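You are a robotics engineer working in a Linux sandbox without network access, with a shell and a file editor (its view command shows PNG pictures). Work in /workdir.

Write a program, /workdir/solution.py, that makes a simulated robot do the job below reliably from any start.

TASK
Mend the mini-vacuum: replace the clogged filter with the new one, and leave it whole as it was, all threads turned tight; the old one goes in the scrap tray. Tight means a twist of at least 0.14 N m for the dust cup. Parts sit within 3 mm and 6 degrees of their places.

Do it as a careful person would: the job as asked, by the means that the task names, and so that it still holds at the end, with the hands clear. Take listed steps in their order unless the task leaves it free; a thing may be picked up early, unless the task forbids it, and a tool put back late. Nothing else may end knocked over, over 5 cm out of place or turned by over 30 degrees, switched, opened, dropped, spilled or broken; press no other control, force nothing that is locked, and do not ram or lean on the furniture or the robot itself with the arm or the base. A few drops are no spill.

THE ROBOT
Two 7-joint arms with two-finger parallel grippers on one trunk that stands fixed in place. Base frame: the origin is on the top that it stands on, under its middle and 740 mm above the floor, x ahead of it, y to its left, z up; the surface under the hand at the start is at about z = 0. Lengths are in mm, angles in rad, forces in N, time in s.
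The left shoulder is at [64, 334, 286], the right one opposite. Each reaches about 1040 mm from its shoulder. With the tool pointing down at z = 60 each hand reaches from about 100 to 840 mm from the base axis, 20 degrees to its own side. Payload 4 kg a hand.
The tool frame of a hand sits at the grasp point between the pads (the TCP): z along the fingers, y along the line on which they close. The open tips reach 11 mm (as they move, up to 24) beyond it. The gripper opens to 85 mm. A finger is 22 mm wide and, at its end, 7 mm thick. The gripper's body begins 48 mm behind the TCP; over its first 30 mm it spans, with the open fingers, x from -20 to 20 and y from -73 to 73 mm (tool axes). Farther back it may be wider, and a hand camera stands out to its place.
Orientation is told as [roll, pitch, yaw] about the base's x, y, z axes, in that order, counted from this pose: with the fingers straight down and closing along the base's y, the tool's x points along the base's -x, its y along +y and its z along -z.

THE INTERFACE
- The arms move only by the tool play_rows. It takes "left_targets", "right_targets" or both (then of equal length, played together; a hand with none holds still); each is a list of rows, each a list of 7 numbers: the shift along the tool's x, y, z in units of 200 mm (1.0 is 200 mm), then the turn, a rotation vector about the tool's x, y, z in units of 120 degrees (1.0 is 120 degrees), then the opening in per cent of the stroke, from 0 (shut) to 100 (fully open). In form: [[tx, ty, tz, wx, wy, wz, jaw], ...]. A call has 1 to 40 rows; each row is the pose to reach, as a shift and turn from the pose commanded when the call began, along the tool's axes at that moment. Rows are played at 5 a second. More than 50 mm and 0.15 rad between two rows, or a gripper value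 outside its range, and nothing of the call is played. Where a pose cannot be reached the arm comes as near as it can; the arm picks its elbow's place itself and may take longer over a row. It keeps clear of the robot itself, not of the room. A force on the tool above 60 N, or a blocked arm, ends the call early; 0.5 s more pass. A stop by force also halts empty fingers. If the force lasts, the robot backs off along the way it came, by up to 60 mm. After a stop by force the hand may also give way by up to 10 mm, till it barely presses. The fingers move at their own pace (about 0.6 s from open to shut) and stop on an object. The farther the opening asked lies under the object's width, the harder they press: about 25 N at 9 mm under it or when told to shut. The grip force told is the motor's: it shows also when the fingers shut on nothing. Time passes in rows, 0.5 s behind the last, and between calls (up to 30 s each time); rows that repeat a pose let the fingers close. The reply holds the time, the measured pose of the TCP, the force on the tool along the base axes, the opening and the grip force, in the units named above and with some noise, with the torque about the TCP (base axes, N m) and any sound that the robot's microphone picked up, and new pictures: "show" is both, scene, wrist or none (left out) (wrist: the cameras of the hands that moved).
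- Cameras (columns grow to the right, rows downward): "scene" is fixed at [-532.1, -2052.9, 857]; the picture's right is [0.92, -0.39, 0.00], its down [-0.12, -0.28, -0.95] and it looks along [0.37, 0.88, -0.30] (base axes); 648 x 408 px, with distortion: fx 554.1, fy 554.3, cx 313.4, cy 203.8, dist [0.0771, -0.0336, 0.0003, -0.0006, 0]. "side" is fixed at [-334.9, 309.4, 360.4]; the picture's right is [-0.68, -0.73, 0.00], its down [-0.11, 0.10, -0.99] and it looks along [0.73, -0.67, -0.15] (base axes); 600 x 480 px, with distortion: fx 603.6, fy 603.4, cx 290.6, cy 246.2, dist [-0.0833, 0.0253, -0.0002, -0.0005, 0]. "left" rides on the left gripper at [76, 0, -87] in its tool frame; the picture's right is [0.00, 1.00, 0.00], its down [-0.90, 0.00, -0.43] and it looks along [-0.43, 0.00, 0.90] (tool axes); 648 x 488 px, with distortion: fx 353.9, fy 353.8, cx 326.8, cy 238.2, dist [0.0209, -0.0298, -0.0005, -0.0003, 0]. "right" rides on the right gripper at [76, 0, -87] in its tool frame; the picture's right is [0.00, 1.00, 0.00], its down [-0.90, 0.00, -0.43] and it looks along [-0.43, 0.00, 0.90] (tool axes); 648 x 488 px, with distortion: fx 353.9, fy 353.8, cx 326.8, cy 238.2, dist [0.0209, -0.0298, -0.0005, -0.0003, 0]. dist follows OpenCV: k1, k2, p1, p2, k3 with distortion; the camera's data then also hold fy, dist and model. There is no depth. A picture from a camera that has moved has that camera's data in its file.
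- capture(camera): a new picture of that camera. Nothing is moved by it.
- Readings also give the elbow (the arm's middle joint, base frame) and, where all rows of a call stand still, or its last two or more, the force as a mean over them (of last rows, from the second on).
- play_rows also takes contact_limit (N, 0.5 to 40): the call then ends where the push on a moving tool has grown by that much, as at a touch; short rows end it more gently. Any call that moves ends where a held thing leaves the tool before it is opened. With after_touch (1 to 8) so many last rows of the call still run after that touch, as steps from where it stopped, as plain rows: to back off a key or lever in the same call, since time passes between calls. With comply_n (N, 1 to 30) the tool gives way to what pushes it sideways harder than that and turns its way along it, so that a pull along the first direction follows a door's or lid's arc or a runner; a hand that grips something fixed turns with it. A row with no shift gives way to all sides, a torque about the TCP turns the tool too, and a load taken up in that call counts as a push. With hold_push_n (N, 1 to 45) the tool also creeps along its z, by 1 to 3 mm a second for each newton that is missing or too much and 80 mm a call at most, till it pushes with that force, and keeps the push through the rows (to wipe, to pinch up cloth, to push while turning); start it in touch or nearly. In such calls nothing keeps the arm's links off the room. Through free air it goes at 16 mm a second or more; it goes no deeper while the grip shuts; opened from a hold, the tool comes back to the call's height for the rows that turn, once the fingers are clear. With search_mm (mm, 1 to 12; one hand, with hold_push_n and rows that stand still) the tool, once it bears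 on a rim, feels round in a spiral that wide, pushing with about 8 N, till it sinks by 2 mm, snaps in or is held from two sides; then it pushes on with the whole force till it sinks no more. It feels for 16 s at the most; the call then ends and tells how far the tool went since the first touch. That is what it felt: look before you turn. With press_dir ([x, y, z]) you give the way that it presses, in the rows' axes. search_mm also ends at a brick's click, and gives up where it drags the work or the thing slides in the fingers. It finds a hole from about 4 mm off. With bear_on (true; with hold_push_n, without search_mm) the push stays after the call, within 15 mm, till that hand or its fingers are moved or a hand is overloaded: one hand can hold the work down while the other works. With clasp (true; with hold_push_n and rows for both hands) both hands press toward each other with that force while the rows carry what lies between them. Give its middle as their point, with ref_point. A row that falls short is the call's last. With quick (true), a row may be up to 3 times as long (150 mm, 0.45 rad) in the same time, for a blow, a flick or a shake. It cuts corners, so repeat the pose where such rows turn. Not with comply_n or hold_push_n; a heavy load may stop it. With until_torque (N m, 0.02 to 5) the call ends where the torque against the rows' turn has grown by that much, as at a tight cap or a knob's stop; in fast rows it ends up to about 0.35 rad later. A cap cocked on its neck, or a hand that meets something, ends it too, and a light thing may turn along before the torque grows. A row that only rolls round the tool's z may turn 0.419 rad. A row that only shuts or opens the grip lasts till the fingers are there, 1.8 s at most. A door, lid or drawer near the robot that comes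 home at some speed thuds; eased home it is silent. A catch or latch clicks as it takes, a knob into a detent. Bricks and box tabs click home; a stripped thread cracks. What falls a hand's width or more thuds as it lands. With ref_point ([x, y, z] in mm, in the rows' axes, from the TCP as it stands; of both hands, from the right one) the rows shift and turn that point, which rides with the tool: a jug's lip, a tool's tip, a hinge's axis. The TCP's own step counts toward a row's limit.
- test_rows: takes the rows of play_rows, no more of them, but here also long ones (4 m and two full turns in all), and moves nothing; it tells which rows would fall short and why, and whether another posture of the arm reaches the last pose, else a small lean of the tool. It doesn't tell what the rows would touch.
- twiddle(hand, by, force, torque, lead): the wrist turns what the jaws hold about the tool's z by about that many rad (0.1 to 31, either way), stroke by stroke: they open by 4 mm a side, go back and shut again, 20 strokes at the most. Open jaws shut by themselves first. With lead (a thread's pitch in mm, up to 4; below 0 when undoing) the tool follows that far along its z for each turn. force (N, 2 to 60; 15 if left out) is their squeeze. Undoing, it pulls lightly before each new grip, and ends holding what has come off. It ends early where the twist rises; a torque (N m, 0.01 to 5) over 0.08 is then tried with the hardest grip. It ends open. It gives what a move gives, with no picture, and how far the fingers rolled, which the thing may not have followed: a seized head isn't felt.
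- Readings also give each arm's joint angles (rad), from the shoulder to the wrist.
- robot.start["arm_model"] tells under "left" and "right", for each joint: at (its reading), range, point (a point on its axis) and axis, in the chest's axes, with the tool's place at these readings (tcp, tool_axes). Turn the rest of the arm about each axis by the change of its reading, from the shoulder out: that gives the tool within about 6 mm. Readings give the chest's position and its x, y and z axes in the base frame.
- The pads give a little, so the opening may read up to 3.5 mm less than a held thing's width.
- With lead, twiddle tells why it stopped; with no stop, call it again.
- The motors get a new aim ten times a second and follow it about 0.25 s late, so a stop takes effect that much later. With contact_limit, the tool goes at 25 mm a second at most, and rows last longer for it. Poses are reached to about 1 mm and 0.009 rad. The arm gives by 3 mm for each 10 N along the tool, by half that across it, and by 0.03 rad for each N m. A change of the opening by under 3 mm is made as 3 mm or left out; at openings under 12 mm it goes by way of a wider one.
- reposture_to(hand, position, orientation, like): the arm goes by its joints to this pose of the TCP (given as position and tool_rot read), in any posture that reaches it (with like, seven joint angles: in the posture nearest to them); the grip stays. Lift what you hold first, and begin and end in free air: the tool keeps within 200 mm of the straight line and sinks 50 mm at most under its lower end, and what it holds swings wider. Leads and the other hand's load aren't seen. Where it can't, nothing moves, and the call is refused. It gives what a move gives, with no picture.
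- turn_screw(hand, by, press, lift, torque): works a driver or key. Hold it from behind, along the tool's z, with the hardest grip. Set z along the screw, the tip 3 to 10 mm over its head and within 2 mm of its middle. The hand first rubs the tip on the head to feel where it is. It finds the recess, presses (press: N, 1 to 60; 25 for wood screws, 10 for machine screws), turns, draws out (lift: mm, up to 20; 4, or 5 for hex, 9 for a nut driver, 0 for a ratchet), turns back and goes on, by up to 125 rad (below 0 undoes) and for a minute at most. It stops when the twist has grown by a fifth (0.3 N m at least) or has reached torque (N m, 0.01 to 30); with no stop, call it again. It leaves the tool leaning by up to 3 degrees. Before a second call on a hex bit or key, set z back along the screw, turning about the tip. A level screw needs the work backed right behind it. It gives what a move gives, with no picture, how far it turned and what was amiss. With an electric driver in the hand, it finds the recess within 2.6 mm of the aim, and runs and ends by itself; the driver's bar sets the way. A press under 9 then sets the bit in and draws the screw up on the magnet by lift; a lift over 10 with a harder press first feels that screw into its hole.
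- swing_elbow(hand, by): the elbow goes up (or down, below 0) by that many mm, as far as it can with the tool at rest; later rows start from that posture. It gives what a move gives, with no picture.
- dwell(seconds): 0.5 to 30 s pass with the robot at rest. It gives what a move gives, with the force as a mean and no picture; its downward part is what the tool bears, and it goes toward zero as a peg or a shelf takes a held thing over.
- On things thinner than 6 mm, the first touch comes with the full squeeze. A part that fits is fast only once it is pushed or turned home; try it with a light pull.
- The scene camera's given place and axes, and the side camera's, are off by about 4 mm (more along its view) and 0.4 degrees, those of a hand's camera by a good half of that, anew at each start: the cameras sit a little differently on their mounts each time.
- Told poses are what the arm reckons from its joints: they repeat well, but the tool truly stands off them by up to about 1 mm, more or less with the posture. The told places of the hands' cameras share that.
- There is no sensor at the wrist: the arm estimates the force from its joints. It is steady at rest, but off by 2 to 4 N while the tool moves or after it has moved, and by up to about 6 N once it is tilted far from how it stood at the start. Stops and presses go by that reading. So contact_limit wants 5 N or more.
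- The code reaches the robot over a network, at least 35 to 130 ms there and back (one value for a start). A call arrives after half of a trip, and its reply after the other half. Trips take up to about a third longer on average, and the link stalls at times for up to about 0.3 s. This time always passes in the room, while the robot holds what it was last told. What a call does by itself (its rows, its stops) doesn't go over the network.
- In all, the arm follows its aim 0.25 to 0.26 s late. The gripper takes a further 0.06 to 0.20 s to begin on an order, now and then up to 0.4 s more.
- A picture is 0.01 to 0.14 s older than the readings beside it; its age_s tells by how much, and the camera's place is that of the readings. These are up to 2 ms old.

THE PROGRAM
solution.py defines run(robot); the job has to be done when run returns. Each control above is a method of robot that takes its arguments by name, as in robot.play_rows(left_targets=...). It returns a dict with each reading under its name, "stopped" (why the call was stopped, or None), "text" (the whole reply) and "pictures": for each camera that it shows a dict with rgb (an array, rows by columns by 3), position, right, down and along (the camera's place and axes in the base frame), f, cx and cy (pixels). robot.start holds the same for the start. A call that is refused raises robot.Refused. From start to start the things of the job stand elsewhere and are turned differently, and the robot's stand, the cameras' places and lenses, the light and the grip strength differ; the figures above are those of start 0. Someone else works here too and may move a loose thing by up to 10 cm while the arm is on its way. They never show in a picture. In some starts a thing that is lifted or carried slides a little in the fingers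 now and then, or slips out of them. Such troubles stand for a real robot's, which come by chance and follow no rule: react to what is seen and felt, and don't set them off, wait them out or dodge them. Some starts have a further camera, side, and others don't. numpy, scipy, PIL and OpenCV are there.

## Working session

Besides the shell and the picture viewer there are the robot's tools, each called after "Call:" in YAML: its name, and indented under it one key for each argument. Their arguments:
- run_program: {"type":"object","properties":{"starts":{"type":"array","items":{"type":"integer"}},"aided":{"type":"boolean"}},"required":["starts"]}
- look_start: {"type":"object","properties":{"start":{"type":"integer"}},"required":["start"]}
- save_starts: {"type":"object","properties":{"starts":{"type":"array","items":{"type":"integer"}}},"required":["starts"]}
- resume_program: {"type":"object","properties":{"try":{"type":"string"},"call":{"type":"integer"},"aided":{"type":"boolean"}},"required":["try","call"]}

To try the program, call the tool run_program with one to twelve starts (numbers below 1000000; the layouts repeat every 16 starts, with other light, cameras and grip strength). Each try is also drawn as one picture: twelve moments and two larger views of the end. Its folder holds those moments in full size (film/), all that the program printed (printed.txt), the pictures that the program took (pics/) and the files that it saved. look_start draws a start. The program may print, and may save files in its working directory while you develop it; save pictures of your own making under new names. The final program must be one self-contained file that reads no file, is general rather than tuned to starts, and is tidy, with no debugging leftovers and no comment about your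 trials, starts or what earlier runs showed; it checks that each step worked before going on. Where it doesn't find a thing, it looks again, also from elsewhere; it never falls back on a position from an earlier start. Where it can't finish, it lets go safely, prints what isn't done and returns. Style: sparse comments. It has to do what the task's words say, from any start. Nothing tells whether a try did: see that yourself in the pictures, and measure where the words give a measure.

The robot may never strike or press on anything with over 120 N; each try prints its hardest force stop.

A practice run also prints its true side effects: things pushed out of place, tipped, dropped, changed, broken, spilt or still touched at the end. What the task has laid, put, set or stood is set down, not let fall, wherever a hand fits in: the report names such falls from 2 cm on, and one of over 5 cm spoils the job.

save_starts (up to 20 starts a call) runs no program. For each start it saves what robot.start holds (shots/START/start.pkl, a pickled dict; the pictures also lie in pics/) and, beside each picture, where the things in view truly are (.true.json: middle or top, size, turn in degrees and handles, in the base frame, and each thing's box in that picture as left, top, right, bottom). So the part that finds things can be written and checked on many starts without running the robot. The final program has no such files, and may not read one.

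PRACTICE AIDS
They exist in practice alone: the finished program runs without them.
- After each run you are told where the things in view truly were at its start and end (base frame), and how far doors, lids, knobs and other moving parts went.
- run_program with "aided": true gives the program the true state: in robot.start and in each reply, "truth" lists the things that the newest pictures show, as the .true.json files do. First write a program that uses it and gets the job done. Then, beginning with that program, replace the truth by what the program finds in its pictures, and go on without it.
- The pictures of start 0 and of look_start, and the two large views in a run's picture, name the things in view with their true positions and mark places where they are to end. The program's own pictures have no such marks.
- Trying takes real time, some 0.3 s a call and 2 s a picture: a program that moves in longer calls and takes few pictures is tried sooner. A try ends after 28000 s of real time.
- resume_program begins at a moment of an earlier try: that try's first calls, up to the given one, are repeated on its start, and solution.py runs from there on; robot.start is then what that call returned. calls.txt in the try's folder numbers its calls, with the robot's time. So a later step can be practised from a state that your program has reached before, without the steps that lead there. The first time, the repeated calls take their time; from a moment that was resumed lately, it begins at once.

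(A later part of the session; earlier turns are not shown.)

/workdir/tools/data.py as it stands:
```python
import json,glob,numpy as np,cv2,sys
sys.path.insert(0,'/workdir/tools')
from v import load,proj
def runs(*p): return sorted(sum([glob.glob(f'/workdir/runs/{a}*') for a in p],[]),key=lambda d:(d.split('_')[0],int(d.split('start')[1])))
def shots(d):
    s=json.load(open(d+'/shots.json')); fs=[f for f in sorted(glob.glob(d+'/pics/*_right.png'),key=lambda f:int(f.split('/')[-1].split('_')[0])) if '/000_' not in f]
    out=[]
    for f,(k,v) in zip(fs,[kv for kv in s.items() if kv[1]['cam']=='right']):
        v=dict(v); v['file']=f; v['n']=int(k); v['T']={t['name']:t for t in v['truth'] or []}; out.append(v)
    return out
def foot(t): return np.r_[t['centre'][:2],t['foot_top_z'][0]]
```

```bash
cd /workdir && ls runs | tail -8; grep -vE "^[0-9]+ PIC#[0-9]+ [a-z_<]+ $" runs/026_start13/log.txt | cut -c1-200 | sed -n '95,260p'
```

```text
025_start123
025_start124
025_start125
025_start126
025_start127
026_start0
026_start13
026_start7
   held clogged filter 0.81 0.81 in[-1.4 -1.5 48.6] slant-0.1 hand at[282.9 -254.4 196.3] err[1.0 -0.5 0.3] t0
101 t181 R  travel<go_above p[414.7 -344.9 136.8] r[-0.00 0.00 -2.72] F[-0.1 0.2 1.7] o25.6 ff42.4 q7 -0.1
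102 PIC#22 watch_held<put clogged filter [414, -344, 118] y-82 t0
   held clogged filter 0.75 0.75 in[-1.2 -1.5 48.5] slant0.3 hand at[415.3 -345.4 88.6] ax[-0.00 -0.01 1.00] err[1.2 -1.6 0.5] t0
103 t185 R  lower<put p[414.2 -345.1 63.6] r[-0.00 -0.00 -2.72] F[0.3 -1.4 0.7] o25.6 ff43.1 q7 -0.3
104 t187 R  lower<put p[414.4 -344.7 52.6] r[0.00 -0.01 -2.72] F[0.6 -0.2 2.0] o25.6 ff42.6 q7 -0.3 stopped in row 8 (right hand): TOUCH
   lower True off -0.6 -0.4 0.1
105 t188 R  grip<let_go p[414.4 -344.7 52.6] r[0.00 -0.01 -2.72] F[0.7 -0.5 0.8] o44.0 ff0.1 q7 -0.3
106 t191 R  rise<let_go p[414.8 -344.8 137.5] r[0.00 -0.00 -2.72] F[0.6 -0.6 -1.1] o44.0 ff0.1 q7 -0.1
107 PIC#23 put<advance clogged filter [414, -344, 34] y-82 t0
   locate clogged filter 0.83 tray at[414.8 -345.3 4.0] err[0.8 -1.3 0.0] t0
109 t194 R  travel<go_above p[342.6 -195.1 134.8] r[-0.00 0.00 -1.67] F[0.1 -0.7 1.5] o44.0 ff0.1 q7 0.3
   locate new filter 0.72 table at[341.3 -195.8 0.0] err[1.3 -0.8 0.0] t0
111 t197 R  grasp<advance p[342.8 -196.4 92.3] r[-0.00 0.00 -1.67] F[-0.2 0.1 1.1] o44.0 ff0.1 q7 0.2
112 t200 R  grasp<advance p[342.9 -195.7 49.7] r[-0.00 0.00 -1.67] F[-0.2 -0.5 1.3] o44.0 ff0.0 q7 0.0
113 t201 R  grip<grasp p[343.0 -195.8 49.9] r[0.00 0.00 -1.67] F[-0.2 -0.5 1.3] o25.6 ff42.6 q7 0.0
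114 t202 R  comes_free<lift p[342.3 -196.1 65.4] r[0.00 0.00 -1.67] F[0.1 -0.6 -1.3] o25.6 ff42.6 q7 0.1
115 t204 R  rise<lift p[342.8 -196.2 135.0] r[0.00 0.00 -1.67] F[0.3 -0.7 -0.5] o25.6 ff43.0 q7 0.3
116 PIC#25 watch_held<lift new filter [342, -195, 115] y-21 t0
   held new filter 0.75 0.75 in[-0.1 -1.6 50.1] slant0.1 hand at[343.6 -195.8 85.7] ax[0.00 -0.00 1.00] err[1.6 -0.9 0.7] t0
118 t208 R  travel<go_above p[253.1 -262.5 245.0] r[0.00 -0.00 -2.83] F[1.3 -0.1 0.1] o25.6 ff43.3 q7 -0.5
119 PIC#26 watch_held<put new filter [254, -262, 225] y-87 t0
   held new filter 0.66 0.66 in[-0.1 -1.6 50.0] slant0.1 hand at[254.9 -262.3 195.5] ax[0.00 0.00 1.00] err[0.9 -0.2 0.5] t0
   seat 0.21 0.0 0.0 0.0
120 t209 R  insert<put p[282.0 -252.9 244.9] r[-0.00 0.00 -2.82] F[-0.6 -1.4 0.9] o25.6 ff42.8 q7 -0.3
121 t212 R  insert<put p[282.4 -253.0 186.9] r[-0.01 0.00 -2.82] F[-0.4 -0.8 0.9] o25.6 ff42.6 q7 -0.1
122 t213 R  trim<insert p[281.3 -252.6 187.1] r[-0.01 0.00 -2.82] F[0.1 -1.0 0.7] o25.6 ff42.5 q7 -0.1
123 t216 R  insert<put p[281.3 -251.4 167.2] r[-0.01 0.00 -2.82] F[0.2 0.3 -0.6] o25.6 ff43.1 q7 0.2 stopped in row 9 (right hand): TOUCH
124 t234 R  insert<put p[278.6 -255.8 161.6] r[-0.02 0.01 -2.83] F[1.8 3.4 10.8] o25.6 ff42.8 q7 0.2 the right tool went since the first touch: [-3.0, -4.5, 1.2]
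   insert new filter True off -3.1 -3.6 1.6
125 t235 R  grip<let_go p[275.4 -257.5 159.0] r[0.01 0.00 -2.83] F[0.3 -0.4 1.2] o44.4 ff0.0 q7 0.1
126 t238 R  rise<let_go p[276.4 -257.3 242.5] r[0.01 0.00 -2.83] F[-0.1 -0.4 -0.8] o44.4 ff0.2 q7 -0.4
127 PIC#27 put<advance new filter [280, -249, 140] y-85 t0
   locate new filter 0.84 stand at[281.7 -249.2 110.0] err[1.7 -0.2 0.0] t0
129 t242 R  travel<go_above p[416.5 -155.4 119.8] r[-0.01 -0.01 -1.78] F[0.9 -1.1 1.5] o53.2 ff0.1 q7 0.2
   locate foam sleeve 1.23 table at[419.3 -152.7 0.0] err[1.3 -0.7 0.0] t0
131 t244 R  grasp<advance p[416.9 -156.3 76.8] r[-0.00 -0.01 -1.78] F[0.6 -0.7 1.3] o53.2 ff0.0 q7 0.1
132 t246 R  grasp<advance p[417.0 -156.6 34.4] r[-0.00 -0.01 -1.78] F[-0.2 -0.1 2.0] o53.2 ff0.1 q7 0.0
133 t248 R  grip<grasp p[417.0 -156.6 34.6] r[-0.00 -0.01 -1.78] F[-0.1 0.0 2.2] o32.4 ff1.8 q7 0.0
134 t249 R  comes_free<lift p[417.3 -156.7 50.4] r[-0.00 -0.01 -1.78] F[-0.5 -0.3 -0.9] o32.4 ff1.0 q7 0.0
135 t250 R  rise<lift p[417.1 -156.0 120.1] r[-0.00 -0.01 -1.78] F[0.3 -0.5 -0.8] o32.4 ff1.2 q7 0.2
136 PIC#29 watch_held<lift foam sleeve [418, -151, 107] y-22 t0
   held foam sleeve 0.97 0.97 in[4.0 -1.5 34.6] slant-0.1 hand at[418.9 -151.9 85.5] err[1.0 -0.7 0.5] t0
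Trying again: there is no clear way for the right hand.
138 t252 R  travel<go_above p[412.9 -161.2 114.3] r[0.00 -0.01 -2.09] F[1.6 -0.1 1.1] o32.4 ff1.7 q7 -0.1
139 PIC#30 watch_held<put foam sleeve [415, -157, 102] y-39 t0
   held foam sleeve 1.03 1.03 in[3.8 -1.5 34.7] slant-0.2 hand at[415.9 -158.1 79.4] err[1.1 -0.8 -0.6] t0
140 t256 R  lower<put p[412.4 -162.9 41.8] r[0.00 -0.01 -2.09] F[-0.7 -0.2 0.9] o32.8 ff1.2 q7 -0.2
141 t258 R  lower<put p[412.8 -162.9 31.5] r[0.00 -0.01 -2.09] F[-0.1 -0.8 4.5] o32.8 ff2.0 q7 -0.3 stopped in row 6 (right hand): the held thing left the tool
   lower True off -3.6 -4.0 -3.2
142 t259 R  grip<let_go p[412.7 -162.8 31.3] r[0.00 -0.01 -2.09] F[-0.4 -0.3 2.0] o53.6 ff0.0 q7 -0.3
143 t261 R  rise<let_go p[412.6 -162.7 119.5] r[0.00 -0.01 -2.09] F[1.6 -0.6 -0.8] o53.6 ff0.1 q7 -0.1
144 PIC#31 put<set_aside foam sleeve [414, -158, 22] y-40 t0
   locate foam sleeve 1.24 table at[415.7 -159.3 0.0] err[1.7 -1.3 0.0] t0
146 t263 R  travel<go_above p[417.7 -160.4 125.2] r[0.00 0.00 -1.99] F[-0.8 -0.8 0.0] o53.6 ff0.0 q7 0.0
   locate foam sleeve 1.24 table at[415.8 -159.3 0.0] err[1.8 -1.3 0.0] t0
148 t266 R  grasp<advance p[417.1 -159.4 81.5] r[0.00 0.00 -1.99] F[0.2 -0.1 2.0] o53.6 ff0.0 q7 -0.1
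149 t268 R  grasp<advance p[416.8 -159.5 39.7] r[0.00 0.00 -1.99] F[0.4 -0.3 2.0] o53.6 ff0.1 q7 -0.2
150 t269 R  grip<grasp p[417.2 -159.8 39.9] r[0.00 0.00 -1.99] F[0.0 -0.4 1.9] o33.2 ff2.0 q7 -0.2
151 t270 R  comes_free<lift p[417.2 -159.7 54.9] r[0.00 0.00 -1.99] F[0.3 -0.3 -0.5] o33.2 ff1.7 q7 -0.1
152 t272 R  rise<lift p[416.4 -159.8 124.9] r[0.00 0.00 -1.99] F[0.7 -0.1 -0.5] o33.2 ff1.2 q7 0.0
153 PIC#33 watch_held<lift foam sleeve [416, -159, 105] y-39 t0
   held foam sleeve 0.87 0.87 in[-0.0 -1.4 40.4] slant-1.0 hand at[417.7 -159.2 84.9] ax[0.00 0.01 1.00] err[1.8 0.1 1.9] t0
155 t276 R  travel<go_above p[250.8 -262.1 243.3] r[0.00 0.02 -2.83] F[0.8 -0.9 1.2] o33.2 ff2.3 q7 -0.5
156 PIC#34 watch_held<put foam sleeve [251, -262, 220] y-87 t1
   held foam sleeve 0.93 0.96 in[-0.1 -1.5 43.5] slant-1.2 hand at[253.4 -262.2 200.2] ax[0.01 0.00 1.00] err[2.5 -0.1 2.2] t1
   locate new filter 0.72 stand at[281.4 -249.5 110.0] err[1.4 -0.5 0.0] t0
   seat 0.72 0.4 1.2 0.0
157 t278 R  insert<put p[280.7 -251.1 246.7] r[0.00 0.03 -2.82] F[-0.8 0.3 0.8] o32.8 ff1.5 q7 -0.4
158 t280 R  insert<put p[280.7 -250.9 227.2] r[0.00 0.03 -2.82] F[-0.3 -0.2 2.2] o32.8 ff1.9 q7 -0.4
159 t283 R  slip_over<insert p[280.0 -251.2 201.6] r[0.00 0.03 -2.82] F[-0.3 -0.5 3.0] o32.8 ff0.9 q7 -0.3
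160 PIC#35 watch_held<slip_over foam sleeve [280, -251, 174] y-86 t2
   held foam sleeve 0.75 0.90 in[-1.9 -1.3 48.8] slant-2.9 hand at[281.7 -252.0 153.1] ax[0.02 0.01 1.00] err[2.2 -0.8 1.1] t2
   insert foam sleeve False off -1.1 -0.0 40.1
Trying again: the foam sleeve does not go home.
161 t285 R  rise<recover p[281.3 -250.9 243.6] r[0.00 0.03 -2.83] F[0.1 0.0 0.2] o32.8 ff0.4 q7 -0.4
163 t289 R  travel<go_above p[418.1 -154.7 133.6] r[-0.00 0.05 -1.68] F[0.5 -0.4 0.8] o32.8 ff1.0 q7 0.3
164 PIC#36 watch_held<put foam sleeve [417, -154, 106] y-21 t2
   held foam sleeve 0.89 0.89 in[-1.9 -1.5 48.3] slant-3.3 hand at[418.8 -154.1 85.4] ax[0.00 0.01 1.00] err[1.9 0.1 1.4] t2
165 t293 R  lower<put p[418.2 -155.8 60.2] r[0.00 0.05 -1.68] F[-0.5 0.3 1.9] o32.8 ff0.2 q7 0.2
166 t295 R  lower<put p[418.5 -155.9 47.4] r[0.00 0.05 -1.68] F[0.6 -0.2 1.7] o33.2 ff2.5 q7 0.2 stopped in row 7 (right hand): TOUCH
   lower True off 0.1 -0.1 -1.0
167 t296 R  grip<let_go p[418.5 -155.9 47.4] r[0.00 0.05 -1.68] F[0.8 -0.1 1.9] o53.2 ff0.0 q7 0.2
168 t298 R  rise<let_go p[418.5 -156.4 134.3] r[0.00 0.05 -1.68] F[0.0 -0.9 0.3] o53.2 ff0.0 q7 0.3
169 PIC#37 put<set_aside foam sleeve [418, -154, 22] y-21 t0
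   locate foam sleeve 1.22 table at[419.6 -155.4 0.0] err[1.6 -1.4 0.0] t0
171 t300 R  travel<go_above p[421.1 -156.1 125.6] r[-0.01 0.01 -1.89] F[0.1 -0.2 0.3] o53.2 ff0.0 q7 0.1
   locate foam sleeve 1.24 table at[419.5 -155.2 0.0] err[1.5 -1.2 0.0] t0
173 t303 R  grasp<advance p[420.3 -155.3 82.5] r[0.00 0.01 -1.88] F[0.6 -0.8 1.3] o53.2 ff0.1 q7 0.0
174 t305 R  grasp<advance p[420.5 -155.6 40.1] r[0.00 0.00 -1.88] F[-0.1 -1.4 2.1] o53.2 ff0.0 q7 -0.0
175 t306 R  grip<grasp p[420.6 -155.7 40.5] r[0.00 0.00 -1.88] F[-0.2 -1.5 2.7] o31.2 ff1.5 q7 -0.0
176 t308 R  comes_free<lift p[420.6 -155.9 55.6] r[0.00 0.00 -1.88] F[-1.2 0.2 -0.4] o31.2 ff2.3 q7 -0.0
177 t310 R  rise<lift p[420.2 -156.3 125.3] r[0.00 0.01 -1.88] F[0.6 0.7 -0.9] o31.2 ff1.7 q7 0.1
178 PIC#39 watch_held<lift foam sleeve [420, -156, 107] y-23 t0
   held foam sleeve 0.85 0.85 in[-1.9 -1.8 40.9] slant-0.9 hand at[420.4 -157.5 84.6] ax[0.00 0.01 1.00] err[0.4 -1.3 -0.4] t0
180 t314 R  travel<go_above p[253.3 -262.3 244.2] r[-0.00 0.02 -2.83] F[0.1 -0.3 1.1] o31.2 ff1.7 q7 -0.5
181 PIC#40 watch_held<put foam sleeve [253, -262, 226] y-82 t1
   held foam sleeve 0.92 0.92 in[-2.0 -1.8 41.0] slant-1.0 hand at[253.8 -262.0 203.6] err[0.9 -0.1 -0.5] t1
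   locate new filter 0.73 stand at[281.4 -249.8 110.0] err[1.4 -0.8 0.0] t0
   seat 0.73 0.4 0.9 0.0
182 t315 R  insert<put p[283.6 -252.1 243.9] r[-0.00 0.01 -2.82] F[-1.2 -1.5 0.9] o31.2 ff2.1 q7 -0.4
183 t317 R  insert<put p[283.6 -251.8 224.8] r[-0.00 0.02 -2.82] F[-0.7 -1.5 1.3] o31.2 ff1.6 q7 -0.3
184 t320 R  slip_over<insert p[282.5 -250.0 204.8] r[-0.00 0.02 -2.82] F[0.7 1.1 3.4] o31.2 ff2.5 q7 -0.3 stopped in row 11 (right hand): the held thing left the tool
185 t321 R  slip_over<insert p[283.0 -251.3 200.1] r[0.00 0.02 -2.82] F[-0.2 0.1 5.2] o32.0 ff4.4 q7 -0.3
186 PIC#41 watch_held<slip_over new filter [281, -251, 140] y-86 t3; foam sleeve [282, -251, 189] y-87 t3
   held foam sleeve 0.30 0.87 in[-3.3 -1.7 32.5] slant-4.5 hand at[282.4 -252.2 167.8] ax[0.06 0.02 1.00] err[1.6 -0.8 0.7] t3
   insert foam sleeve False off -0.2 -0.1 41.1
Trying again: the foam sleeve does not go home.
187 t323 R  rise<recover p[283.4 -251.5 244.8] r[0.00 0.02 -2.83] F[0.5 -1.1 -2.2] o32.0 ff4.0 q7 -0.4
189 t326 R  travel<go_above p[418.1 -155.2 117.0] r[0.00 0.07 -2.10] F[1.3 -0.3 1.3] o31.6 ff3.6 q7 -0.1
190 PIC#42 watch_held<put new filter [417, -152, 58] y-42 t5; foam sleeve [417, -155, 107] y-45 t0
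   held foam sleeve 0.95 0.95 in[-3.5 -1.6 32.6] slant-4.6 hand at[418.7 -155.5 84.6] ax[0.00 0.01 1.00] err[1.8 -0.4 -0.4] t0
191 t330 R  lower<put p[418.6 -155.2 44.4] r[0.00 0.08 -2.10] F[0.5 -0.7 1.5] o34.4 ff5.8 q7 -0.2
192 t332 R  lower<put p[419.4 -154.7 32.3] r[0.00 0.08 -2.10] F[-0.5 -1.0 5.0] o34.4 ff6.3 q7 -0.3
   lower True off 0.5 0.1 -0.4
193 t333 R  grip<let_go p[419.2 -154.8 30.7] r[0.00 0.08 -2.10] F[-0.4 -0.3 1.7] o53.2 ff0.1 q7 -0.3
194 t335 R  rise<let_go p[418.4 -155.1 117.4] r[0.00 0.08 -2.10] F[-0.4 -0.6 0.7] o53.2 ff0.1 q7 -0.1
195 PIC#43 put<set_aside new filter [419, -154, 30] y-42 t0; foam sleeve [419, -154, 22] y-45 t0
   locate foam sleeve 0.57 table at[420.6 -154.7 0.0] err[1.6 -0.7 0.0] t0
197 t337 R  travel<go_above p[421.9 -154.9 125.2] r[0.00 -0.00 -1.88] F[-0.6 -0.5 -1.2] o53.2 ff0.0 q7 0.1
   locate foam sleeve 0.58 table at[420.3 -154.7 0.0] err[1.3 -0.7 0.0] t0
199 t340 R  grasp<advance p[422.0 -155.3 81.9] r[0.00 -0.00 -1.89] F[0.4 -0.8 1.8] o53.2 ff0.1 q7 0.0
200 t342 R  grasp<advance p[421.7 -155.0 39.8] r[0.00 -0.00 -1.89] F[-0.1 -1.1 1.6] o53.2 ff0.1 q7 -0.1
201 t343 R  grip<grasp p[421.8 -155.0 40.0] r[0.00 -0.00 -1.89] F[-0.2 -1.2 1.6] o35.6 ff11.8 q7 -0.1
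202 t345 R  comes_free<lift p[422.4 -155.6 54.8] r[0.00 -0.00 -1.89] F[-0.3 -0.5 -1.0] o35.6 ff12.1 q7 -0.0
203 t346 R  rise<lift p[422.1 -155.8 125.2] r[0.00 -0.00 -1.89] F[-0.3 -0.7 -0.4] o35.6 ff12.5 q7 0.1
204 PIC#45 watch_held<lift new filter [421, -155, 30] y-42 t0; foam sleeve [422, -156, 107] y-45 t0
   held foam sleeve 0.74 0.81 in[4.1 -1.5 35.6] slant1.7 hand at[424.5 -151.6 89.7] ax[-0.01 -0.03 1.00] err[2.3 3.9 4.6] t0
206 t351 R  travel<go_above p[250.7 -262.2 238.7] r[0.00 -0.03 -2.83] F[0.6 -0.9 1.5] o35.6 ff11.8 q7 -0.5
207 PIC#46 watch_held<put foam sleeve [250, -262, 221] y-99 t2
   held foam sleeve 0.79 0.79 in[4.7 -1.4 35.3] slant2.2 hand at[256.1 -261.3 203.5] err[6.0 0.7 4.5] t2
   locate new filter 0.29 None at[281.4 -249.8 110.0] err[-139.6 -94.8 110.0] t0
   spy sight_seat TypeError("'NoneType' object is not subscriptable")
Trying again: the new filter is not where it was.
209 t354 R  travel<go_above p[360.5 -172.7 119.7] r[-0.00 -0.04 -2.09] F[0.0 -1.8 1.0] o35.6 ff11.9 q7 -0.1
210 PIC#47 watch_held<put foam sleeve [360, -173, 102] y-57 t2
   held foam sleeve 0.81 0.82 in[4.7 -1.5 35.3] slant2.3 hand at[363.4 -169.2 84.8] ax[-0.00 -0.00 1.00] err[3.4 3.7 4.8] t2
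211 t358 R  lower<put p[360.7 -172.1 47.4] r[-0.00 -0.04 -2.09] F[0.3 -1.4 1.6] o35.6 ff11.4 q7 -0.4
212 t361 R  lower<put p[360.8 -172.6 39.6] r[0.00 -0.04 -2.10] F[-0.1 -1.7 1.1] o35.6 ff11.3 q7 -0.4 stopped in row 6 (right hand): TOUCH
   lower True off 0.2 -0.3 4.2
213 t362 R  grip<let_go p[360.8 -172.6 39.6] r[0.00 -0.04 -2.10] F[0.0 -1.7 1.2] o52.8 ff0.1 q7 -0.4
214 t364 R  rise<let_go p[360.8 -172.9 121.7] r[0.00 -0.04 -2.10] F[0.1 -0.6 -0.5] o52.8 ff0.0 q7 -0.2
215 PIC#48 put<set_aside foam sleeve [359, -173, 22] y-57 t0
   locate foam sleeve 1.23 table at[361.1 -174.1 0.0] err[2.1 -1.1 0.0] t0
217 t368 R  travel<overview p[212.0 -211.1 380.6] r[0.01 -0.00 -0.53] F[0.6 -1.2 -0.9] o84.8 ff0.0 q7 0.9
220 t372 R  travel<overview p[321.2 -182.2 380.8] r[-0.00 0.00 -2.10] F[-0.3 -1.1 0.8] o84.8 ff0.0 q7 0.2
223 t375 R  travel<overview p[349.9 -291.5 380.9] r[-0.00 0.00 2.61] F[-0.8 0.2 0.5] o84.8 ff0.0 q7 -0.9
226 t378 R  travel<overview p[240.1 -319.8 380.2] r[0.00 -0.00 1.04] F[1.4 -0.2 0.9] o84.8 ff0.0 q7 -2.5
   search 39015 0.84 413.1 -343.8 0.0 | -0.04 1.00 0.00
   search 10439 0.75 422.1 -156.1 0.0 | 0.00 0.00 1.00
   search 10439 0.64 423.5 -155.8 60.0 | 0.00 0.00 -1.00
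   search 84840 0.39 425.7 -190.1 13.0 | -0.01 1.00 0.00
   search 20000 0.31 289.4 -253.8 150.7 | 0.03 0.91 0.42
   find new filter True table at[422.1 -156.1 0.0] err[1.1 -1.1 0.0] t0
229 t396 R  travel<go_above p[423.1 -157.5 135.5] r[-0.00 -0.00 -2.30] F[-0.2 0.0 1.4] o44.0 ff0.0 q7 0.8
   locate new filter 0.77 table at[422.1 -155.4 0.0] err[1.1 -0.4 0.0] t0
231 t399 R  grasp<advance p[423.0 -156.6 92.6] r[-0.00 0.00 -2.30] F[-0.6 -1.2 2.0] o44.0 ff0.1 q7 0.9
232 t402 R  grasp<advance p[423.1 -156.5 50.1] r[-0.00 0.00 -2.30] F[-1.2 0.9 2.2] o44.0 ff0.1 q7 0.9
233 t403 R  grip<grasp p[423.1 -156.3 50.4] r[-0.00 0.00 -2.30] F[-0.7 1.1 2.1] o26.0 ff43.1 q7 0.9
234 t404 R  comes_free<lift p[423.4 -156.2 66.3] r[0.00 0.00 -2.30] F[-0.4 -0.5 0.4] o26.0 ff42.7 q7 0.9
235 t406 R  rise<lift p[423.2 -157.2 136.1] r[-0.00 0.00 -2.30] F[1.0 0.2 -0.4] o26.0 ff42.7 q7 0.8
236 PIC#54 watch_held<lift new filter [423, -157, 115] y-42 t0
   held new filter 0.67 0.67 in[-1.2 -1.6 50.2] slant-0.1 hand at[423.9 -157.3 85.8] err[1.0 -0.3 0.8] t0
238 t409 R  travel<go_above p[253.2 -261.5 245.9] r[0.00 0.00 -2.83] F[1.7 -0.2 0.4] o26.0 ff42.9 q7 -0.3
239 PIC#55 watch_held<put new filter [253, -262, 225] y-72 t0
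   held new filter 0.66 0.66 in[-1.2 -1.5 50.2] slant-0.1 hand at[254.3 -262.2 195.7] err[1.3 -0.1 0.7] t0
```

```bash
cd /workdir && cat tools/lab.py; cat tools/fake.py | head -120; cat build.sh
```

```text
"""offline vision bench"""
import sys,types,time; sys.path.insert(0,'/workdir/tools')
from data import *
def src(*names): return ''.join(open(f'/workdir/src/{n}.py').read() for n in names)
m=types.ModuleType('sol'); sys.modules['sol']=m; G=m.__dict__
import os
exec(compile(src('core','sight','parts','eyes','plan','job'),'sol','exec'),G)
globals().update({k:v for k,v in G.items() if not k.startswith('__')})
np.set_printoptions(precision=2,suppress=True,linewidth=200)
def mount_of(d):
    p=load(d+'/pics/000_right.png'); s=shots(d)[0]; p=load(s['file']); r=s['reply']; R=Rotation.from_euler('xyz',r['right_tool_rot']).as_matrix()@DOWNWARD
    return (p['position']-r['right_position'])@R,R.T@camera_axes(p)
_m={}
def view_of(s,white=None,mount=None):
    d=s['file'].split('/pics')[0]
    if d not in _m: _m[d]=mount_of(d)
    v=View(load(s['file']),_m[d],s['reply']['right_opening'])
    if mount is not None: v.correct(mount)
    if white is not None: v.develop(white)
    return v
def white_of(S): return table_colour([load(s['file']) for s in S[:4]])
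def draw(v,items,c=None,w=None,size=480,mask=True):
    im=(255*(v.picture['rgb'][:,:,::-1]/255.)**.65).astype(np.uint8).copy()
    if mask: im[(cv2.dilate(v.clear,np.ones((3,3)))-v.clear)>0]=(255,0,255)
    if c is None: o=np.zeros(2); k=1
    else:
        u=v.project(np.asarray(c,float)).round().astype(int); u=np.clip(u,0,[647,487]); im=cv2.copyMakeBorder(im,300,300,300,300,0)[u[1]+300-w:u[1]+300+w,u[0]+300-w:u[0]+300+w]; k=size/(2*w); o=u-w-.5
        im=cv2.resize(im,(size,size),interpolation=cv2.INTER_CUBIC)
    for look,f,a in items:
        P,T,W=look.edges(np.array([f],float),np.array([a],float),v.eye)
        for p,x in zip((v.project(P[0])-o)*k-.5,W[0]):
            if x>.1: cv2.circle(im,tuple((p*16).round().astype(int)),20 if k>1.5 else 10,(0,255,0),-1,cv2.LINE_AA,4)
    return im
def sheet(ims,cols,out='/workdir/view/a.png'):
    ims=list(ims)+[ims[0]*0]*(-len(ims)%cols); cv2.imwrite(out,np.vstack([np.hstack(ims[i:i+cols]) for i in range(0,len(ims),cols)]))
def views(d):
    """lazy developed views of a v2 run"""
    S=shots(d); w=white_of(S); err=np.array(S[-1]['error'])
    return S,lambda i:view_of(S[i],w,err)
def marks(d,pat):
    """picture numbers that precede log lines matching pat"""
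    import re; n=None; out=[]
    for l in open(d+'/log.txt'):
        m=re.search(r'PIC#(\d+)',l)
        if m: n=int(m[1])
        elif re.search(pat,l): out.append((n,l.strip()))
    return out
"""kinematic stand-in for logic tests: python3 tools/fake.py [layouts...] ; DROP=n env: n random drops/seed"""
import sys,pickle,json,glob,numpy as np,time,traceback,os,types
from scipy.spatial.transform import Rotation as Rot
R0=np.diag([-1.,1,-1]); UP=np.array([0,0,1.])
def src(*names): return ''.join(open(f'/workdir/src/{n}.py').read() for n in names)
m=types.ModuleType('sol'); sys.modules['sol']=m; G=m.__dict__
exec(compile(src('core','sight','parts','eyes','plan','job'),'sol','exec'),G)
def layout(i):
    T={}
    for f in glob.glob(f'/workdir/shots/{i}/pics/*.true.json'):
        for t in json.load(open(f))['things']: T[t['name']]=t
    return T['vacuum motor unit']['centre'][:2],T['new filter']['centre'][:2],T['scrap']['top'][:2]+[T['scrap']['yaw']]
DIM={'dust cup':(28,131),'mesh shroud':(21.5,60),'foam sleeve':(17.5,44),'clogged filter':(13,60),'new filter':(13,60)}
class Fake:
    class Refused(Exception): pass
    def __init__(s,i,V,F,T,drop=None,rng=None):
        s.start=pickle.load(open(f'/workdir/shots/{i}/start.pkl','rb')); s.T=np.r_[T[:2],np.radians(T[2])]; s.V=V; s.drop=drop; s.rng=rng
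        s.p={h:np.array(s.start[h+'_position']) for h in('left','right')}; s.R={h:np.eye(3)@R0 for h in s.p}; s.o={h:85. for h in s.p}
        s.things={n:[np.r_[V,110. if 'filter' in n else 118.],UP] for n in DIM}; s.things['new filter'][0]=np.r_[F,0.]
        s.held=None; s.log=[]; s.n=0; s.takes=0; s.thread=3*np.pi; s.t=0
    def reply(s,text='',stopped=None):
        r={'stopped':stopped,'text':text,'t':0}
        for h in s.p: r.update({h+'_position':list(s.p[h]),h+'_tool_rot':list(Rot.from_matrix(s.R[h]@R0).as_euler('xyz')),h+'_opening':s.o[h]})
        return r
    def test_rows(s,**k): return {'text':''}
    def fall(s):
        n=s.held; r,L=DIM[n]; rng=s.rng; s.held=None; s.o['right']=0
        sol=G['bench'](s.V)+G['trunk']()+[G['cylinder'](np.array([60,-330.,0]),50,300),G['tray_solid'](s.T,True)]+[G['cylinder'](f,DIM[k][0],DIM[k][1],a) for k,(f,a) in s.things.items() if k!=n]
        while 1:
            c=np.r_[s.p['right'][:2]+rng.normal(size=2)*60,0]; u=rng.random(); z=4*(G['tray_solid'](s.T)(c)<0)
            if u<.15: f,a=c+z*UP,UP
            elif u<.3 and n!='dust cup': f,a=c+(L+z)*UP,-UP
            else: a=G['level'](np.array(rng.uniform(0,7))); f=c+(r+z)*UP-a*L/2
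            P=f+np.linspace(0,L,9)[:,None]*a
            if min(x(P).min() for x in sol)>r+MARGIN and c[0]>40: break
        s.things[n]=[f,a]; s.log.append(f"DROP({c[0]-s.V[0]:.0f},{c[1]-s.V[1]:.0f},{'T' if z else ''}{'up' if a[2]>.5 else 'inv' if a[2]<-.5 else int(np.degrees(np.arctan2(a[1],a[0])))})")
    def play_rows(s,**k):
        s.n+=1
        h='left' if 'left_targets' in k else 'right'; rows=np.array(k[h+'_targets']); p,R=s.p[h],s.R[h]; lp,lR=p,R; stop=None
        assert len(rows)<=40; s.t+=.6+len(rows)*.2
        for r in rows:
            q=p+R@r[:3]*200; Q=R@Rot.from_rotvec(r[3:6]*np.radians(120)).as_matrix()
            assert np.linalg.norm(q-lp)<50 and np.linalg.norm(Rot.from_matrix(lR.T@Q).as_rotvec())<(0.15 if abs(lR[:,2]@Q[:,2]-1)>1e-6 else .419),'row too long'
            if h=='right' and s.held:
                f=q+Q@s.off; a=Q@s.ax; rr,L=DIM[s.held]; c=f+a*L/2; on=np.hypot(*(c[:2]-s.V))<10
                if s.held=='dust cup' and on and f[2]<126: s.thread=np.clip(s.thread+Rot.from_matrix(lR.T@Q).as_rotvec()[2],0,3*np.pi)
                seat={'dust cup':124-s.thread*2/np.pi,'mesh shroud':118,'foam sleeve':118}.get(s.held,110) if on else (4 if G['tray_solid'](s.T)(c*[1,1,0])<0 else 0)
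                low=c[2]-L/2*abs(a[2])-rr*np.hypot(*a[:2])
                if low<seat-.5 and k.get('contact_limit'): q[2]+=seat-low; stop='touch'
                s.things[s.held]=[q+Q@s.off,a]
            lp,lR=q,Q
            if stop: break
        s.p[h],s.R[h]=lp,lR; j=rows[-1,6]*.85
        if h=='left': s.o[h]=max(j,55) if lp[2]<110 else j
        elif s.held:
            if j>s.o[h]+2 and j>40: s.note('p',lp,lR); s.held=None; s.o[h]=j
            elif s.drop and s.takes in s.drop and s.things[s.held][0][2]>70 and np.hypot(*(lp[:2]-s.V))>20: s.drop.remove(s.takes); s.fall(); stop='the held thing left the tool'
        else:
            s.o[h]=j
            for n,(f,a) in s.things.items():
                r,L=DIM[n]; d=lp-f; t=d@a
                if j<2*r and 0<t<L and np.linalg.norm(d-t*a)<16:
                    s.held=n; s.off=lR.T@(f-lp); s.ax=lR.T@a; s.o[h]=2*r; s.takes+=1; s.note('t',lp,lR); assert abs(s.ax[1])<.15,'skew'; break
        return s.reply(stopped=stop)
    def note(s,k,p,R):
        yaw=np.arctan2(-R[0,1],R[1,1]); tilt=np.arctan2(R[0,2]*np.cos(yaw)+R[1,2]*np.sin(yaw),-R[2,2]); V=s.V
        s.log.append(f"{k}:{s.held.split()[0][:3]}"+(f"({p[0]-V[0]:.0f},{p[1]-V[1]:.0f})" if np.hypot(*(p[:2]-V))>10 else '')+f"{np.degrees(yaw):.0f}"+(f"/{np.degrees(tilt):.0f}" if abs(tilt)>.02 else '')+('_' if abs(s.things[s.held][1][2])<.5 else ''))
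    def reposture_to(s,hand,position,orientation,like): s.p[hand]=np.array(position); s.R[hand]=Rot.from_euler('xyz',orientation).as_matrix()@R0; return s.reply()
    def twiddle(s,hand,by,**k):
        rolled=3*np.pi-s.thread; s.thread=3*np.pi; s.things['dust cup'][0][2]=118; s.held=None; s.o[hand]=70
        return {**s.reply(stopped='the twist at the wrist rose to the torque asked for'),'fingers rolled':rolled}
MARGIN=float(os.environ.get('MARGIN',10))
def stub(r):
    E=G['Eyes']; J={}
    def truth(look):
        if look is G['MOTOR_LOOK']: return np.r_[r.V,0],UP
        if isinstance(look,G['TrayLook']): return np.r_[r.T[:2],0],G['level'](r.T[2])
        for p in J['job'].parts:
            if p.look is look: return r.things[p.name]
        return r.things['foam sleeve']
    def fit(views,look,foot,up,shifts,turns=(),pivot=None,screens=()):
        f,a=truth(look)
        if look is J['job'].sleeve.look and a@up<0: f,a=f+44*a,-a
        return (f.copy(),a.copy(),.8) if np.linalg.norm(f-foot)<10 and abs(a@up)>.95 else (foot,up,.2)
    def search(views,look,feet,ups,middle=0,screens=(),free=False):
        f,a=truth(look); ups=np.broadcast_to(ups,feet.shape); c=ups@a
        ok=(np.linalg.norm(feet-f,axis=1)<12)&((abs(c) if isinstance(look,G['TrayLook']) else c)>.98)
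        return (f.copy(),a.copy(),.8) if ok.any() else (None,None,0)
    G['fit'],G['search']=fit,search
    E.shot=lambda s:types.SimpleNamespace(tcp=r.p['right'],tool=r.R['right']); E.develop=lambda s,v:v; E.calibrate=lambda s,v,p:.8; E.still_bare=lambda *a:True
    E.bare=lambda s,f,rad:(f[:,1]<r.V[1]+120-rad)&(f[:,1]>r.V[1]-228+rad)
    return J
def go(i,V,F,T,drop=None,seed=0):
    r=Fake(i%16,np.array(V,float),np.array(F,float),np.array(T,float),drop,np.random.default_rng(seed)); t=time.time(); G['print']=lambda *a:r.log.append('['+' '.join(a)[14:]+']') if 'slipped' not in a[0] else 0; err=''
    J=stub(r); J['job']=G['Job'](r)
    try: J['job'].mend()
    except Exception as e: err='FAIL '+repr(e)+(traceback.format_exc() if not isinstance(e,G['Trouble']) else '')
    return r,err,f'{i} {V} {time.time()-t:.0f}s T{r.t:.0f} '
if __name__=='__main__':
    D=int(os.environ.get('DROP',0))
    for i in map(int,sys.argv[1:] or range(16)):
        if not D: r,err,o=go(i,*layout(i)); print(o,' '.join(r.log),err,flush=True)
        for seed in range(D):
            rng=np.random.default_rng(i*100+seed); r,err,o=go(i,*layout(i),[int(rng.integers(2,10))],i*100+seed)
            k=[j for j,x in enumerate(r.log) if 'DROP' in x]
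            if k:
                n=r.log[k[0]-1][2:5]; L=[]
                for x in r.log[k[0]-1:]:
                    if x[1]==':' and x[2:5]!=n: break
                    L.append(x)
                print(o,' '.join(L[:12]),err,flush=True)
            else: print(o,'nodrop',err,flush=True)
#!/bin/bash
# build.sh dev|final
cd /workdir/src
case $1 in
 dev) cat core.py sight.py parts.py eyes.py plan.py job.py dev.py ;;
 final) cat core.py sight.py parts.py eyes.py plan.py job.py ;;
esac > ../solution.py
python3 -c "import ast;ast.parse(open('/workdir/solution.py').read())" && wc -l ../solution.py
```

```bash
cd /workdir && grep -vE "^[0-9]+ PIC#[0-9]+ [a-z_<]+ $" runs/026_start13/log.txt | cut -c1-200 | sed -n '261,345p'
```

```text
   seat 0.21 0.0 0.0 0.0
240 t411 R  insert<put p[281.8 -252.4 245.2] r[0.00 0.00 -2.83] F[-0.6 0.0 0.7] o26.0 ff42.8 q7 -0.2
241 t414 R  insert<put p[282.3 -252.3 187.3] r[-0.00 0.01 -2.83] F[0.0 0.2 1.4] o26.0 ff42.6 q7 -0.0
242 t416 R  insert<put p[283.3 -251.5 168.3] r[-0.00 0.01 -2.83] F[0.6 -0.2 1.3] o26.0 ff42.8 q7 0.1 stopped in row 8 (right hand): TOUCH
243 t421 R  insert<put p[280.7 -249.6 160.6] r[0.00 -0.01 -2.83] F[0.1 -1.4 2.8] o26.0 ff42.9 q7 0.1 the right tool went since the first touch: [-2.3, 2.2, -7.9] stopped in row 2 (right hand): it sank
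   insert new filter True off -1.9 2.2 0.4
244 t422 R  grip<let_go p[280.7 -249.6 160.6] r[0.00 -0.01 -2.83] F[0.1 -1.3 2.3] o44.4 ff0.0 q7 0.1
245 t424 R  rise<let_go p[280.9 -250.3 245.3] r[0.00 -0.01 -2.83] F[0.6 -0.7 -0.7] o44.4 ff0.1 q7 -0.2
246 PIC#56 put<advance new filter [280, -250, 140] y-72 t0
   locate new filter 0.87 stand at[281.9 -250.2 110.0] err[1.9 -0.2 0.0] t0
248 t427 R  travel<go_above p[362.9 -175.5 125.1] r[0.00 0.00 -2.20] F[0.6 -0.1 2.1] o53.2 ff0.1 q7 0.8
   locate foam sleeve 1.24 table at[361.0 -173.6 0.0] err[2.0 -0.6 0.0] t0
250 t430 R  grasp<advance p[362.5 -174.6 82.1] r[0.00 0.00 -2.20] F[-1.1 0.1 2.4] o53.2 ff0.0 q7 0.9
251 t432 R  grasp<advance p[362.5 -174.8 40.0] r[0.00 0.00 -2.20] F[0.2 -1.3 2.2] o53.2 ff0.0 q7 1.0
252 t434 R  grip<grasp p[362.5 -174.9 40.3] r[0.00 0.00 -2.20] F[0.2 -1.1 2.6] o32.8 ff2.0 q7 1.0
253 t435 R  comes_free<lift p[362.5 -174.2 55.6] r[0.00 0.00 -2.20] F[-0.1 -0.3 -0.7] o32.8 ff1.9 q7 1.0
254 t437 R  rise<lift p[362.4 -174.2 125.2] r[0.00 0.00 -2.20] F[0.8 -0.7 -0.6] o32.8 ff1.5 q7 0.9
255 PIC#58 watch_held<lift foam sleeve [362, -175, 107] y-55 t0
   held foam sleeve 1.01 1.01 in[-1.3 -1.5 40.3] slant-0.7 hand at[363.0 -175.2 85.2] err[1.1 0.0 0.2] t0
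257 t441 R  travel<go_above p[252.7 -261.7 243.2] r[0.00 0.01 -2.83] F[1.0 0.6 1.3] o32.8 ff1.1 q7 -0.3
258 PIC#59 watch_held<put foam sleeve [253, -262, 225] y-91 t1
   held foam sleeve 0.98 0.98 in[-1.6 -1.4 40.5] slant-1.0 hand at[254.2 -262.1 202.7] ax[0.00 0.00 1.00] err[1.3 -0.1 -0.3] t1
   locate new filter 0.76 stand at[282.2 -250.3 110.0] err[2.2 -0.3 0.0] t0
   seat 0.76 1.1 0.4 0.0
259 t442 R  insert<put p[283.5 -251.0 243.3] r[0.00 0.02 -2.83] F[0.5 -0.6 1.9] o32.8 ff1.4 q7 -0.2
260 t444 R  insert<put p[283.4 -251.4 224.5] r[0.00 0.02 -2.83] F[0.9 -1.5 1.9] o32.8 ff1.4 q7 -0.1
261 t447 R  slip_over<insert p[282.6 -251.8 201.5] r[0.00 0.02 -2.83] F[0.6 -0.6 2.3] o32.8 ff1.6 q7 -0.1 stopped in row 12 (right hand): the held thing left the tool
262 t448 R  slip_over<insert p[283.9 -251.7 198.2] r[-0.01 0.02 -2.82] F[0.2 -0.1 1.2] o32.8 ff1.3 q7 -0.1
263 PIC#60 watch_held<slip_over new filter [281, -251, 141] y-72 t3; foam sleeve [283, -252, 183] y-88 t5
   held foam sleeve 0.53 0.98 in[-3.8 -1.2 36.2] slant-7.1 hand at[283.0 -252.8 162.3] ax[0.10 0.03 0.99] err[2.2 -0.1 1.1] t5
264 t451 R  slip_over<insert p[283.9 -251.6 157.2] r[-0.01 0.02 -2.83] F[0.3 0.1 1.3] o34.4 ff6.9 q7 0.1
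   insert foam sleeve True off 0.4 -0.2 -1.3
265 t452 R  grip<let_go p[283.8 -251.6 157.1] r[-0.01 0.02 -2.83] F[0.5 -0.6 1.0] o53.2 ff0.0 q7 0.1
266 t454 R  rise<let_go p[283.8 -251.8 243.9] r[-0.01 0.02 -2.83] F[0.2 -0.3 0.7] o53.2 ff0.0 q7 -0.1
267 PIC#61 put<advance new filter [280, -250, 140] y-70 t0; foam sleeve [281, -250, 140] y-87 t0
   locate foam sleeve 0.82 stand at[283.1 -250.4 118.0] err[2.1 -0.4 0.0] t0
269 t458 R  travel<go_above p[111.9 -155.5 126.9] r[0.00 -0.35 -1.89] F[1.0 -0.2 1.7] o61.2 ff0.1 q7 0.1
   locate mesh shroud 0.97 table at[110.5 -155.3 0.0] err[0.5 -0.3 0.0] t0
271 t460 R  grasp<advance p[112.5 -155.7 84.3] r[0.00 -0.35 -1.89] F[0.4 -1.8 2.2] o61.2 ff0.1 q7 0.1
272 t463 R  grasp<advance p[112.0 -155.9 42.2] r[0.00 -0.35 -1.89] F[0.4 -1.3 3.3] o61.2 ff0.0 q7 0.2
273 t464 R  grip<grasp p[112.0 -155.8 42.4] r[0.00 -0.35 -1.89] F[0.3 -1.2 3.2] o42.4 ff42.9 q7 0.2
274 t466 R  comes_free<lift p[112.1 -156.0 57.0] r[0.00 -0.35 -1.89] F[1.2 -0.6 -0.3] o42.4 ff42.8 q7 0.2
275 t468 R  rise<lift p[112.5 -155.8 127.1] r[0.00 -0.35 -1.89] F[0.5 -1.5 -0.2] o42.4 ff43.0 q7 0.1
276 PIC#63 watch_held<lift mesh shroud [112, -156, 115] y-23 t0
   held mesh shroud 0.72 0.73 in[13.6 -1.6 39.9] slant20.2 hand at[113.2 -156.2 84.8] ax[-0.00 -0.00 1.00] err[1.1 -0.3 -0.2] t0
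278 t472 R  travel<go_above p[267.4 -257.6 245.1] r[0.00 -0.35 -2.82] F[-0.1 -0.3 1.2] o42.4 ff42.4 q7 0.1
279 PIC#64 watch_held<put mesh shroud [267, -258, 233] y-77 t0
   held mesh shroud 0.55 0.55 in[13.6 -1.5 39.8] slant20.1 hand at[268.5 -258.1 202.9] ax[0.00 0.00 1.00] err[1.5 -0.0 -0.1] t0
   seat 0.68 0.7 0.7 0.0
280 t473 R  insert<put p[283.6 -250.9 245.1] r[0.00 -0.35 -2.83] F[-0.9 -1.6 0.8] o42.4 ff42.7 q7 0.2
281 t475 R  insert<put p[283.5 -251.4 226.2] r[0.00 -0.35 -2.83] F[-0.3 -0.5 2.5] o42.4 ff43.0 q7 0.2
282 t478 R  insert<put p[283.9 -250.4 200.8] r[-0.01 -0.36 -2.83] F[0.0 -0.9 4.8] o42.4 ff42.3 q7 0.2 stopped in row 12 (right hand): TOUCH
283 t481 R  insert<put p[279.4 -252.5 192.9] r[-0.01 -0.35 -2.82] F[1.1 -1.8 0.6] o42.4 ff42.7 q7 0.2 the right tool went since the first touch: [-3.1, -0.9, -6.0] stopped in row 2 (right hand): it sa
   insert mesh shroud False off -3.7 -1.3 32.9
Trying again: the mesh shroud does not go home.
284 t483 R  rise<recover p[279.3 -252.7 245.8] r[0.00 -0.35 -2.82] F[-0.3 -1.2 1.0] o42.4 ff42.8 q7 0.1
286 t487 R  travel<go_above p[110.1 -154.0 127.5] r[-0.00 -0.35 -1.67] F[0.7 -2.1 2.1] o42.4 ff42.8 q7 0.2
287 PIC#65 watch_held<put foam sleeve [279, -250, 140] y-86 t0; mesh shroud [110, -154, 115] y-11 t1
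   held mesh shroud 0.74 0.74 in[13.2 -1.4 39.8] slant19.3 hand at[111.1 -154.6 85.3] ax[0.00 0.01 1.00] err[1.2 -0.3 0.3] t1
288 t491 R  lower<put p[110.5 -154.4 54.7] r[-0.00 -0.33 -1.67] F[0.8 -2.5 1.8] o42.4 ff42.4 q7 0.2
289 t493 R  lower<put p[110.2 -154.2 42.2] r[-0.00 -0.33 -1.67] F[1.8 -2.0 2.7] o42.4 ff43.1 q7 0.2 stopped in row 9 (right hand): TOUCH
   lower True off -0.3 -0.0 0.3
290 t494 R  grip<let_go p[110.2 -154.2 42.1] r[-0.00 -0.33 -1.67] F[1.6 -2.1 2.1] o61.2 ff0.0 q7 0.2
291 t497 R  rise<let_go p[110.2 -154.4 127.0] r[0.00 -0.34 -1.67] F[-0.6 -1.7 0.0] o61.2 ff0.1 q7 0.2
292 PIC#66 put<set_aside mesh shroud [110, -154, 30] y-11 t0
   locate mesh shroud 0.98 table at[110.9 -153.7 0.0] err[0.9 0.3 0.0] t0
294 t498 R  travel<go_above p[112.5 -153.2 126.8] r[0.00 -0.35 -1.89] F[-0.8 -1.2 1.1] o61.2 ff0.0 q7 0.1
   locate mesh shroud 0.95 table at[111.0 -153.6 0.0] err[1.0 0.4 0.0] t0
296 t501 R  grasp<advance p[112.1 -153.9 84.0] r[0.00 -0.35 -1.89] F[0.5 -1.7 1.2] o61.2 ff0.1 q7 0.2
297 t503 R  grasp<advance p[112.9 -154.5 41.7] r[0.00 -0.35 -1.89] F[-0.3 -1.6 2.0] o61.2 ff0.0 q7 0.2
298 t505 R  grip<grasp p[112.8 -154.5 42.0] r[0.00 -0.35 -1.89] F[-0.3 -1.5 2.3] o42.4 ff42.8 q7 0.2
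299 t506 R  comes_free<lift p[113.1 -153.6 57.0] r[0.00 -0.35 -1.89] F[0.9 -2.1 -0.9] o42.4 ff42.4 q7 0.2
300 t508 R  rise<lift p[113.0 -153.8 126.8] r[0.00 -0.35 -1.88] F[0.2 -1.9 -0.6] o42.4 ff42.7 q7 0.1
301 PIC#68 watch_held<lift mesh shroud [113, -154, 115] y-10 t0
   held mesh shroud 0.70 0.70 in[13.6 -1.4 39.3] slant20.4 hand at[113.5 -154.2 84.9] err[0.5 -0.3 -0.1] t0
303 t512 R  travel<go_above p[267.9 -256.3 245.3] r[0.01 -0.36 -2.83] F[-0.1 -0.9 1.6] o42.0 ff41.4 q7 0.1
304 PIC#69 watch_held<put mesh shroud [268, -256, 235] y-62 t0
   held mesh shroud 0.54 0.54 in[13.9 -1.3 37.9] slant20.6 hand at[269.5 -256.6 204.9] ax[-0.00 0.00 1.00] err[1.4 -0.4 -0.1] t0
   seat 0.69 0.7 1.0 0.0
305 t514 R  insert<put p[281.9 -250.3 244.1] r[0.01 -0.36 -2.83] F[0.2 -0.9 1.4] o42.0 ff41.5 q7 0.2
306 t515 R  insert<put p[282.0 -250.5 225.4] r[0.01 -0.36 -2.83] F[0.4 -1.0 2.7] o42.0 ff41.6 q7 0.2
307 t518 R  insert<put p[282.4 -250.1 202.7] r[0.01 -0.36 -2.83] F[-0.2 -0.2 3.1] o42.0 ff42.1 q7 0.2 stopped in row 9 (right hand): TOUCH
308 t523 R  insert<put p[271.2 -253.6 170.5] r[0.00 -0.35 -2.83] F[1.1 0.0 2.6] o42.0 ff41.6 q7 0.2 the right tool went since the first touch: [-9.5, -2.9, -27.8] stopped in row 2 (right hand): it san
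   insert mesh shroud False off -11.3 -2.8 12.1
Trying again: the mesh shroud does not go home.
```

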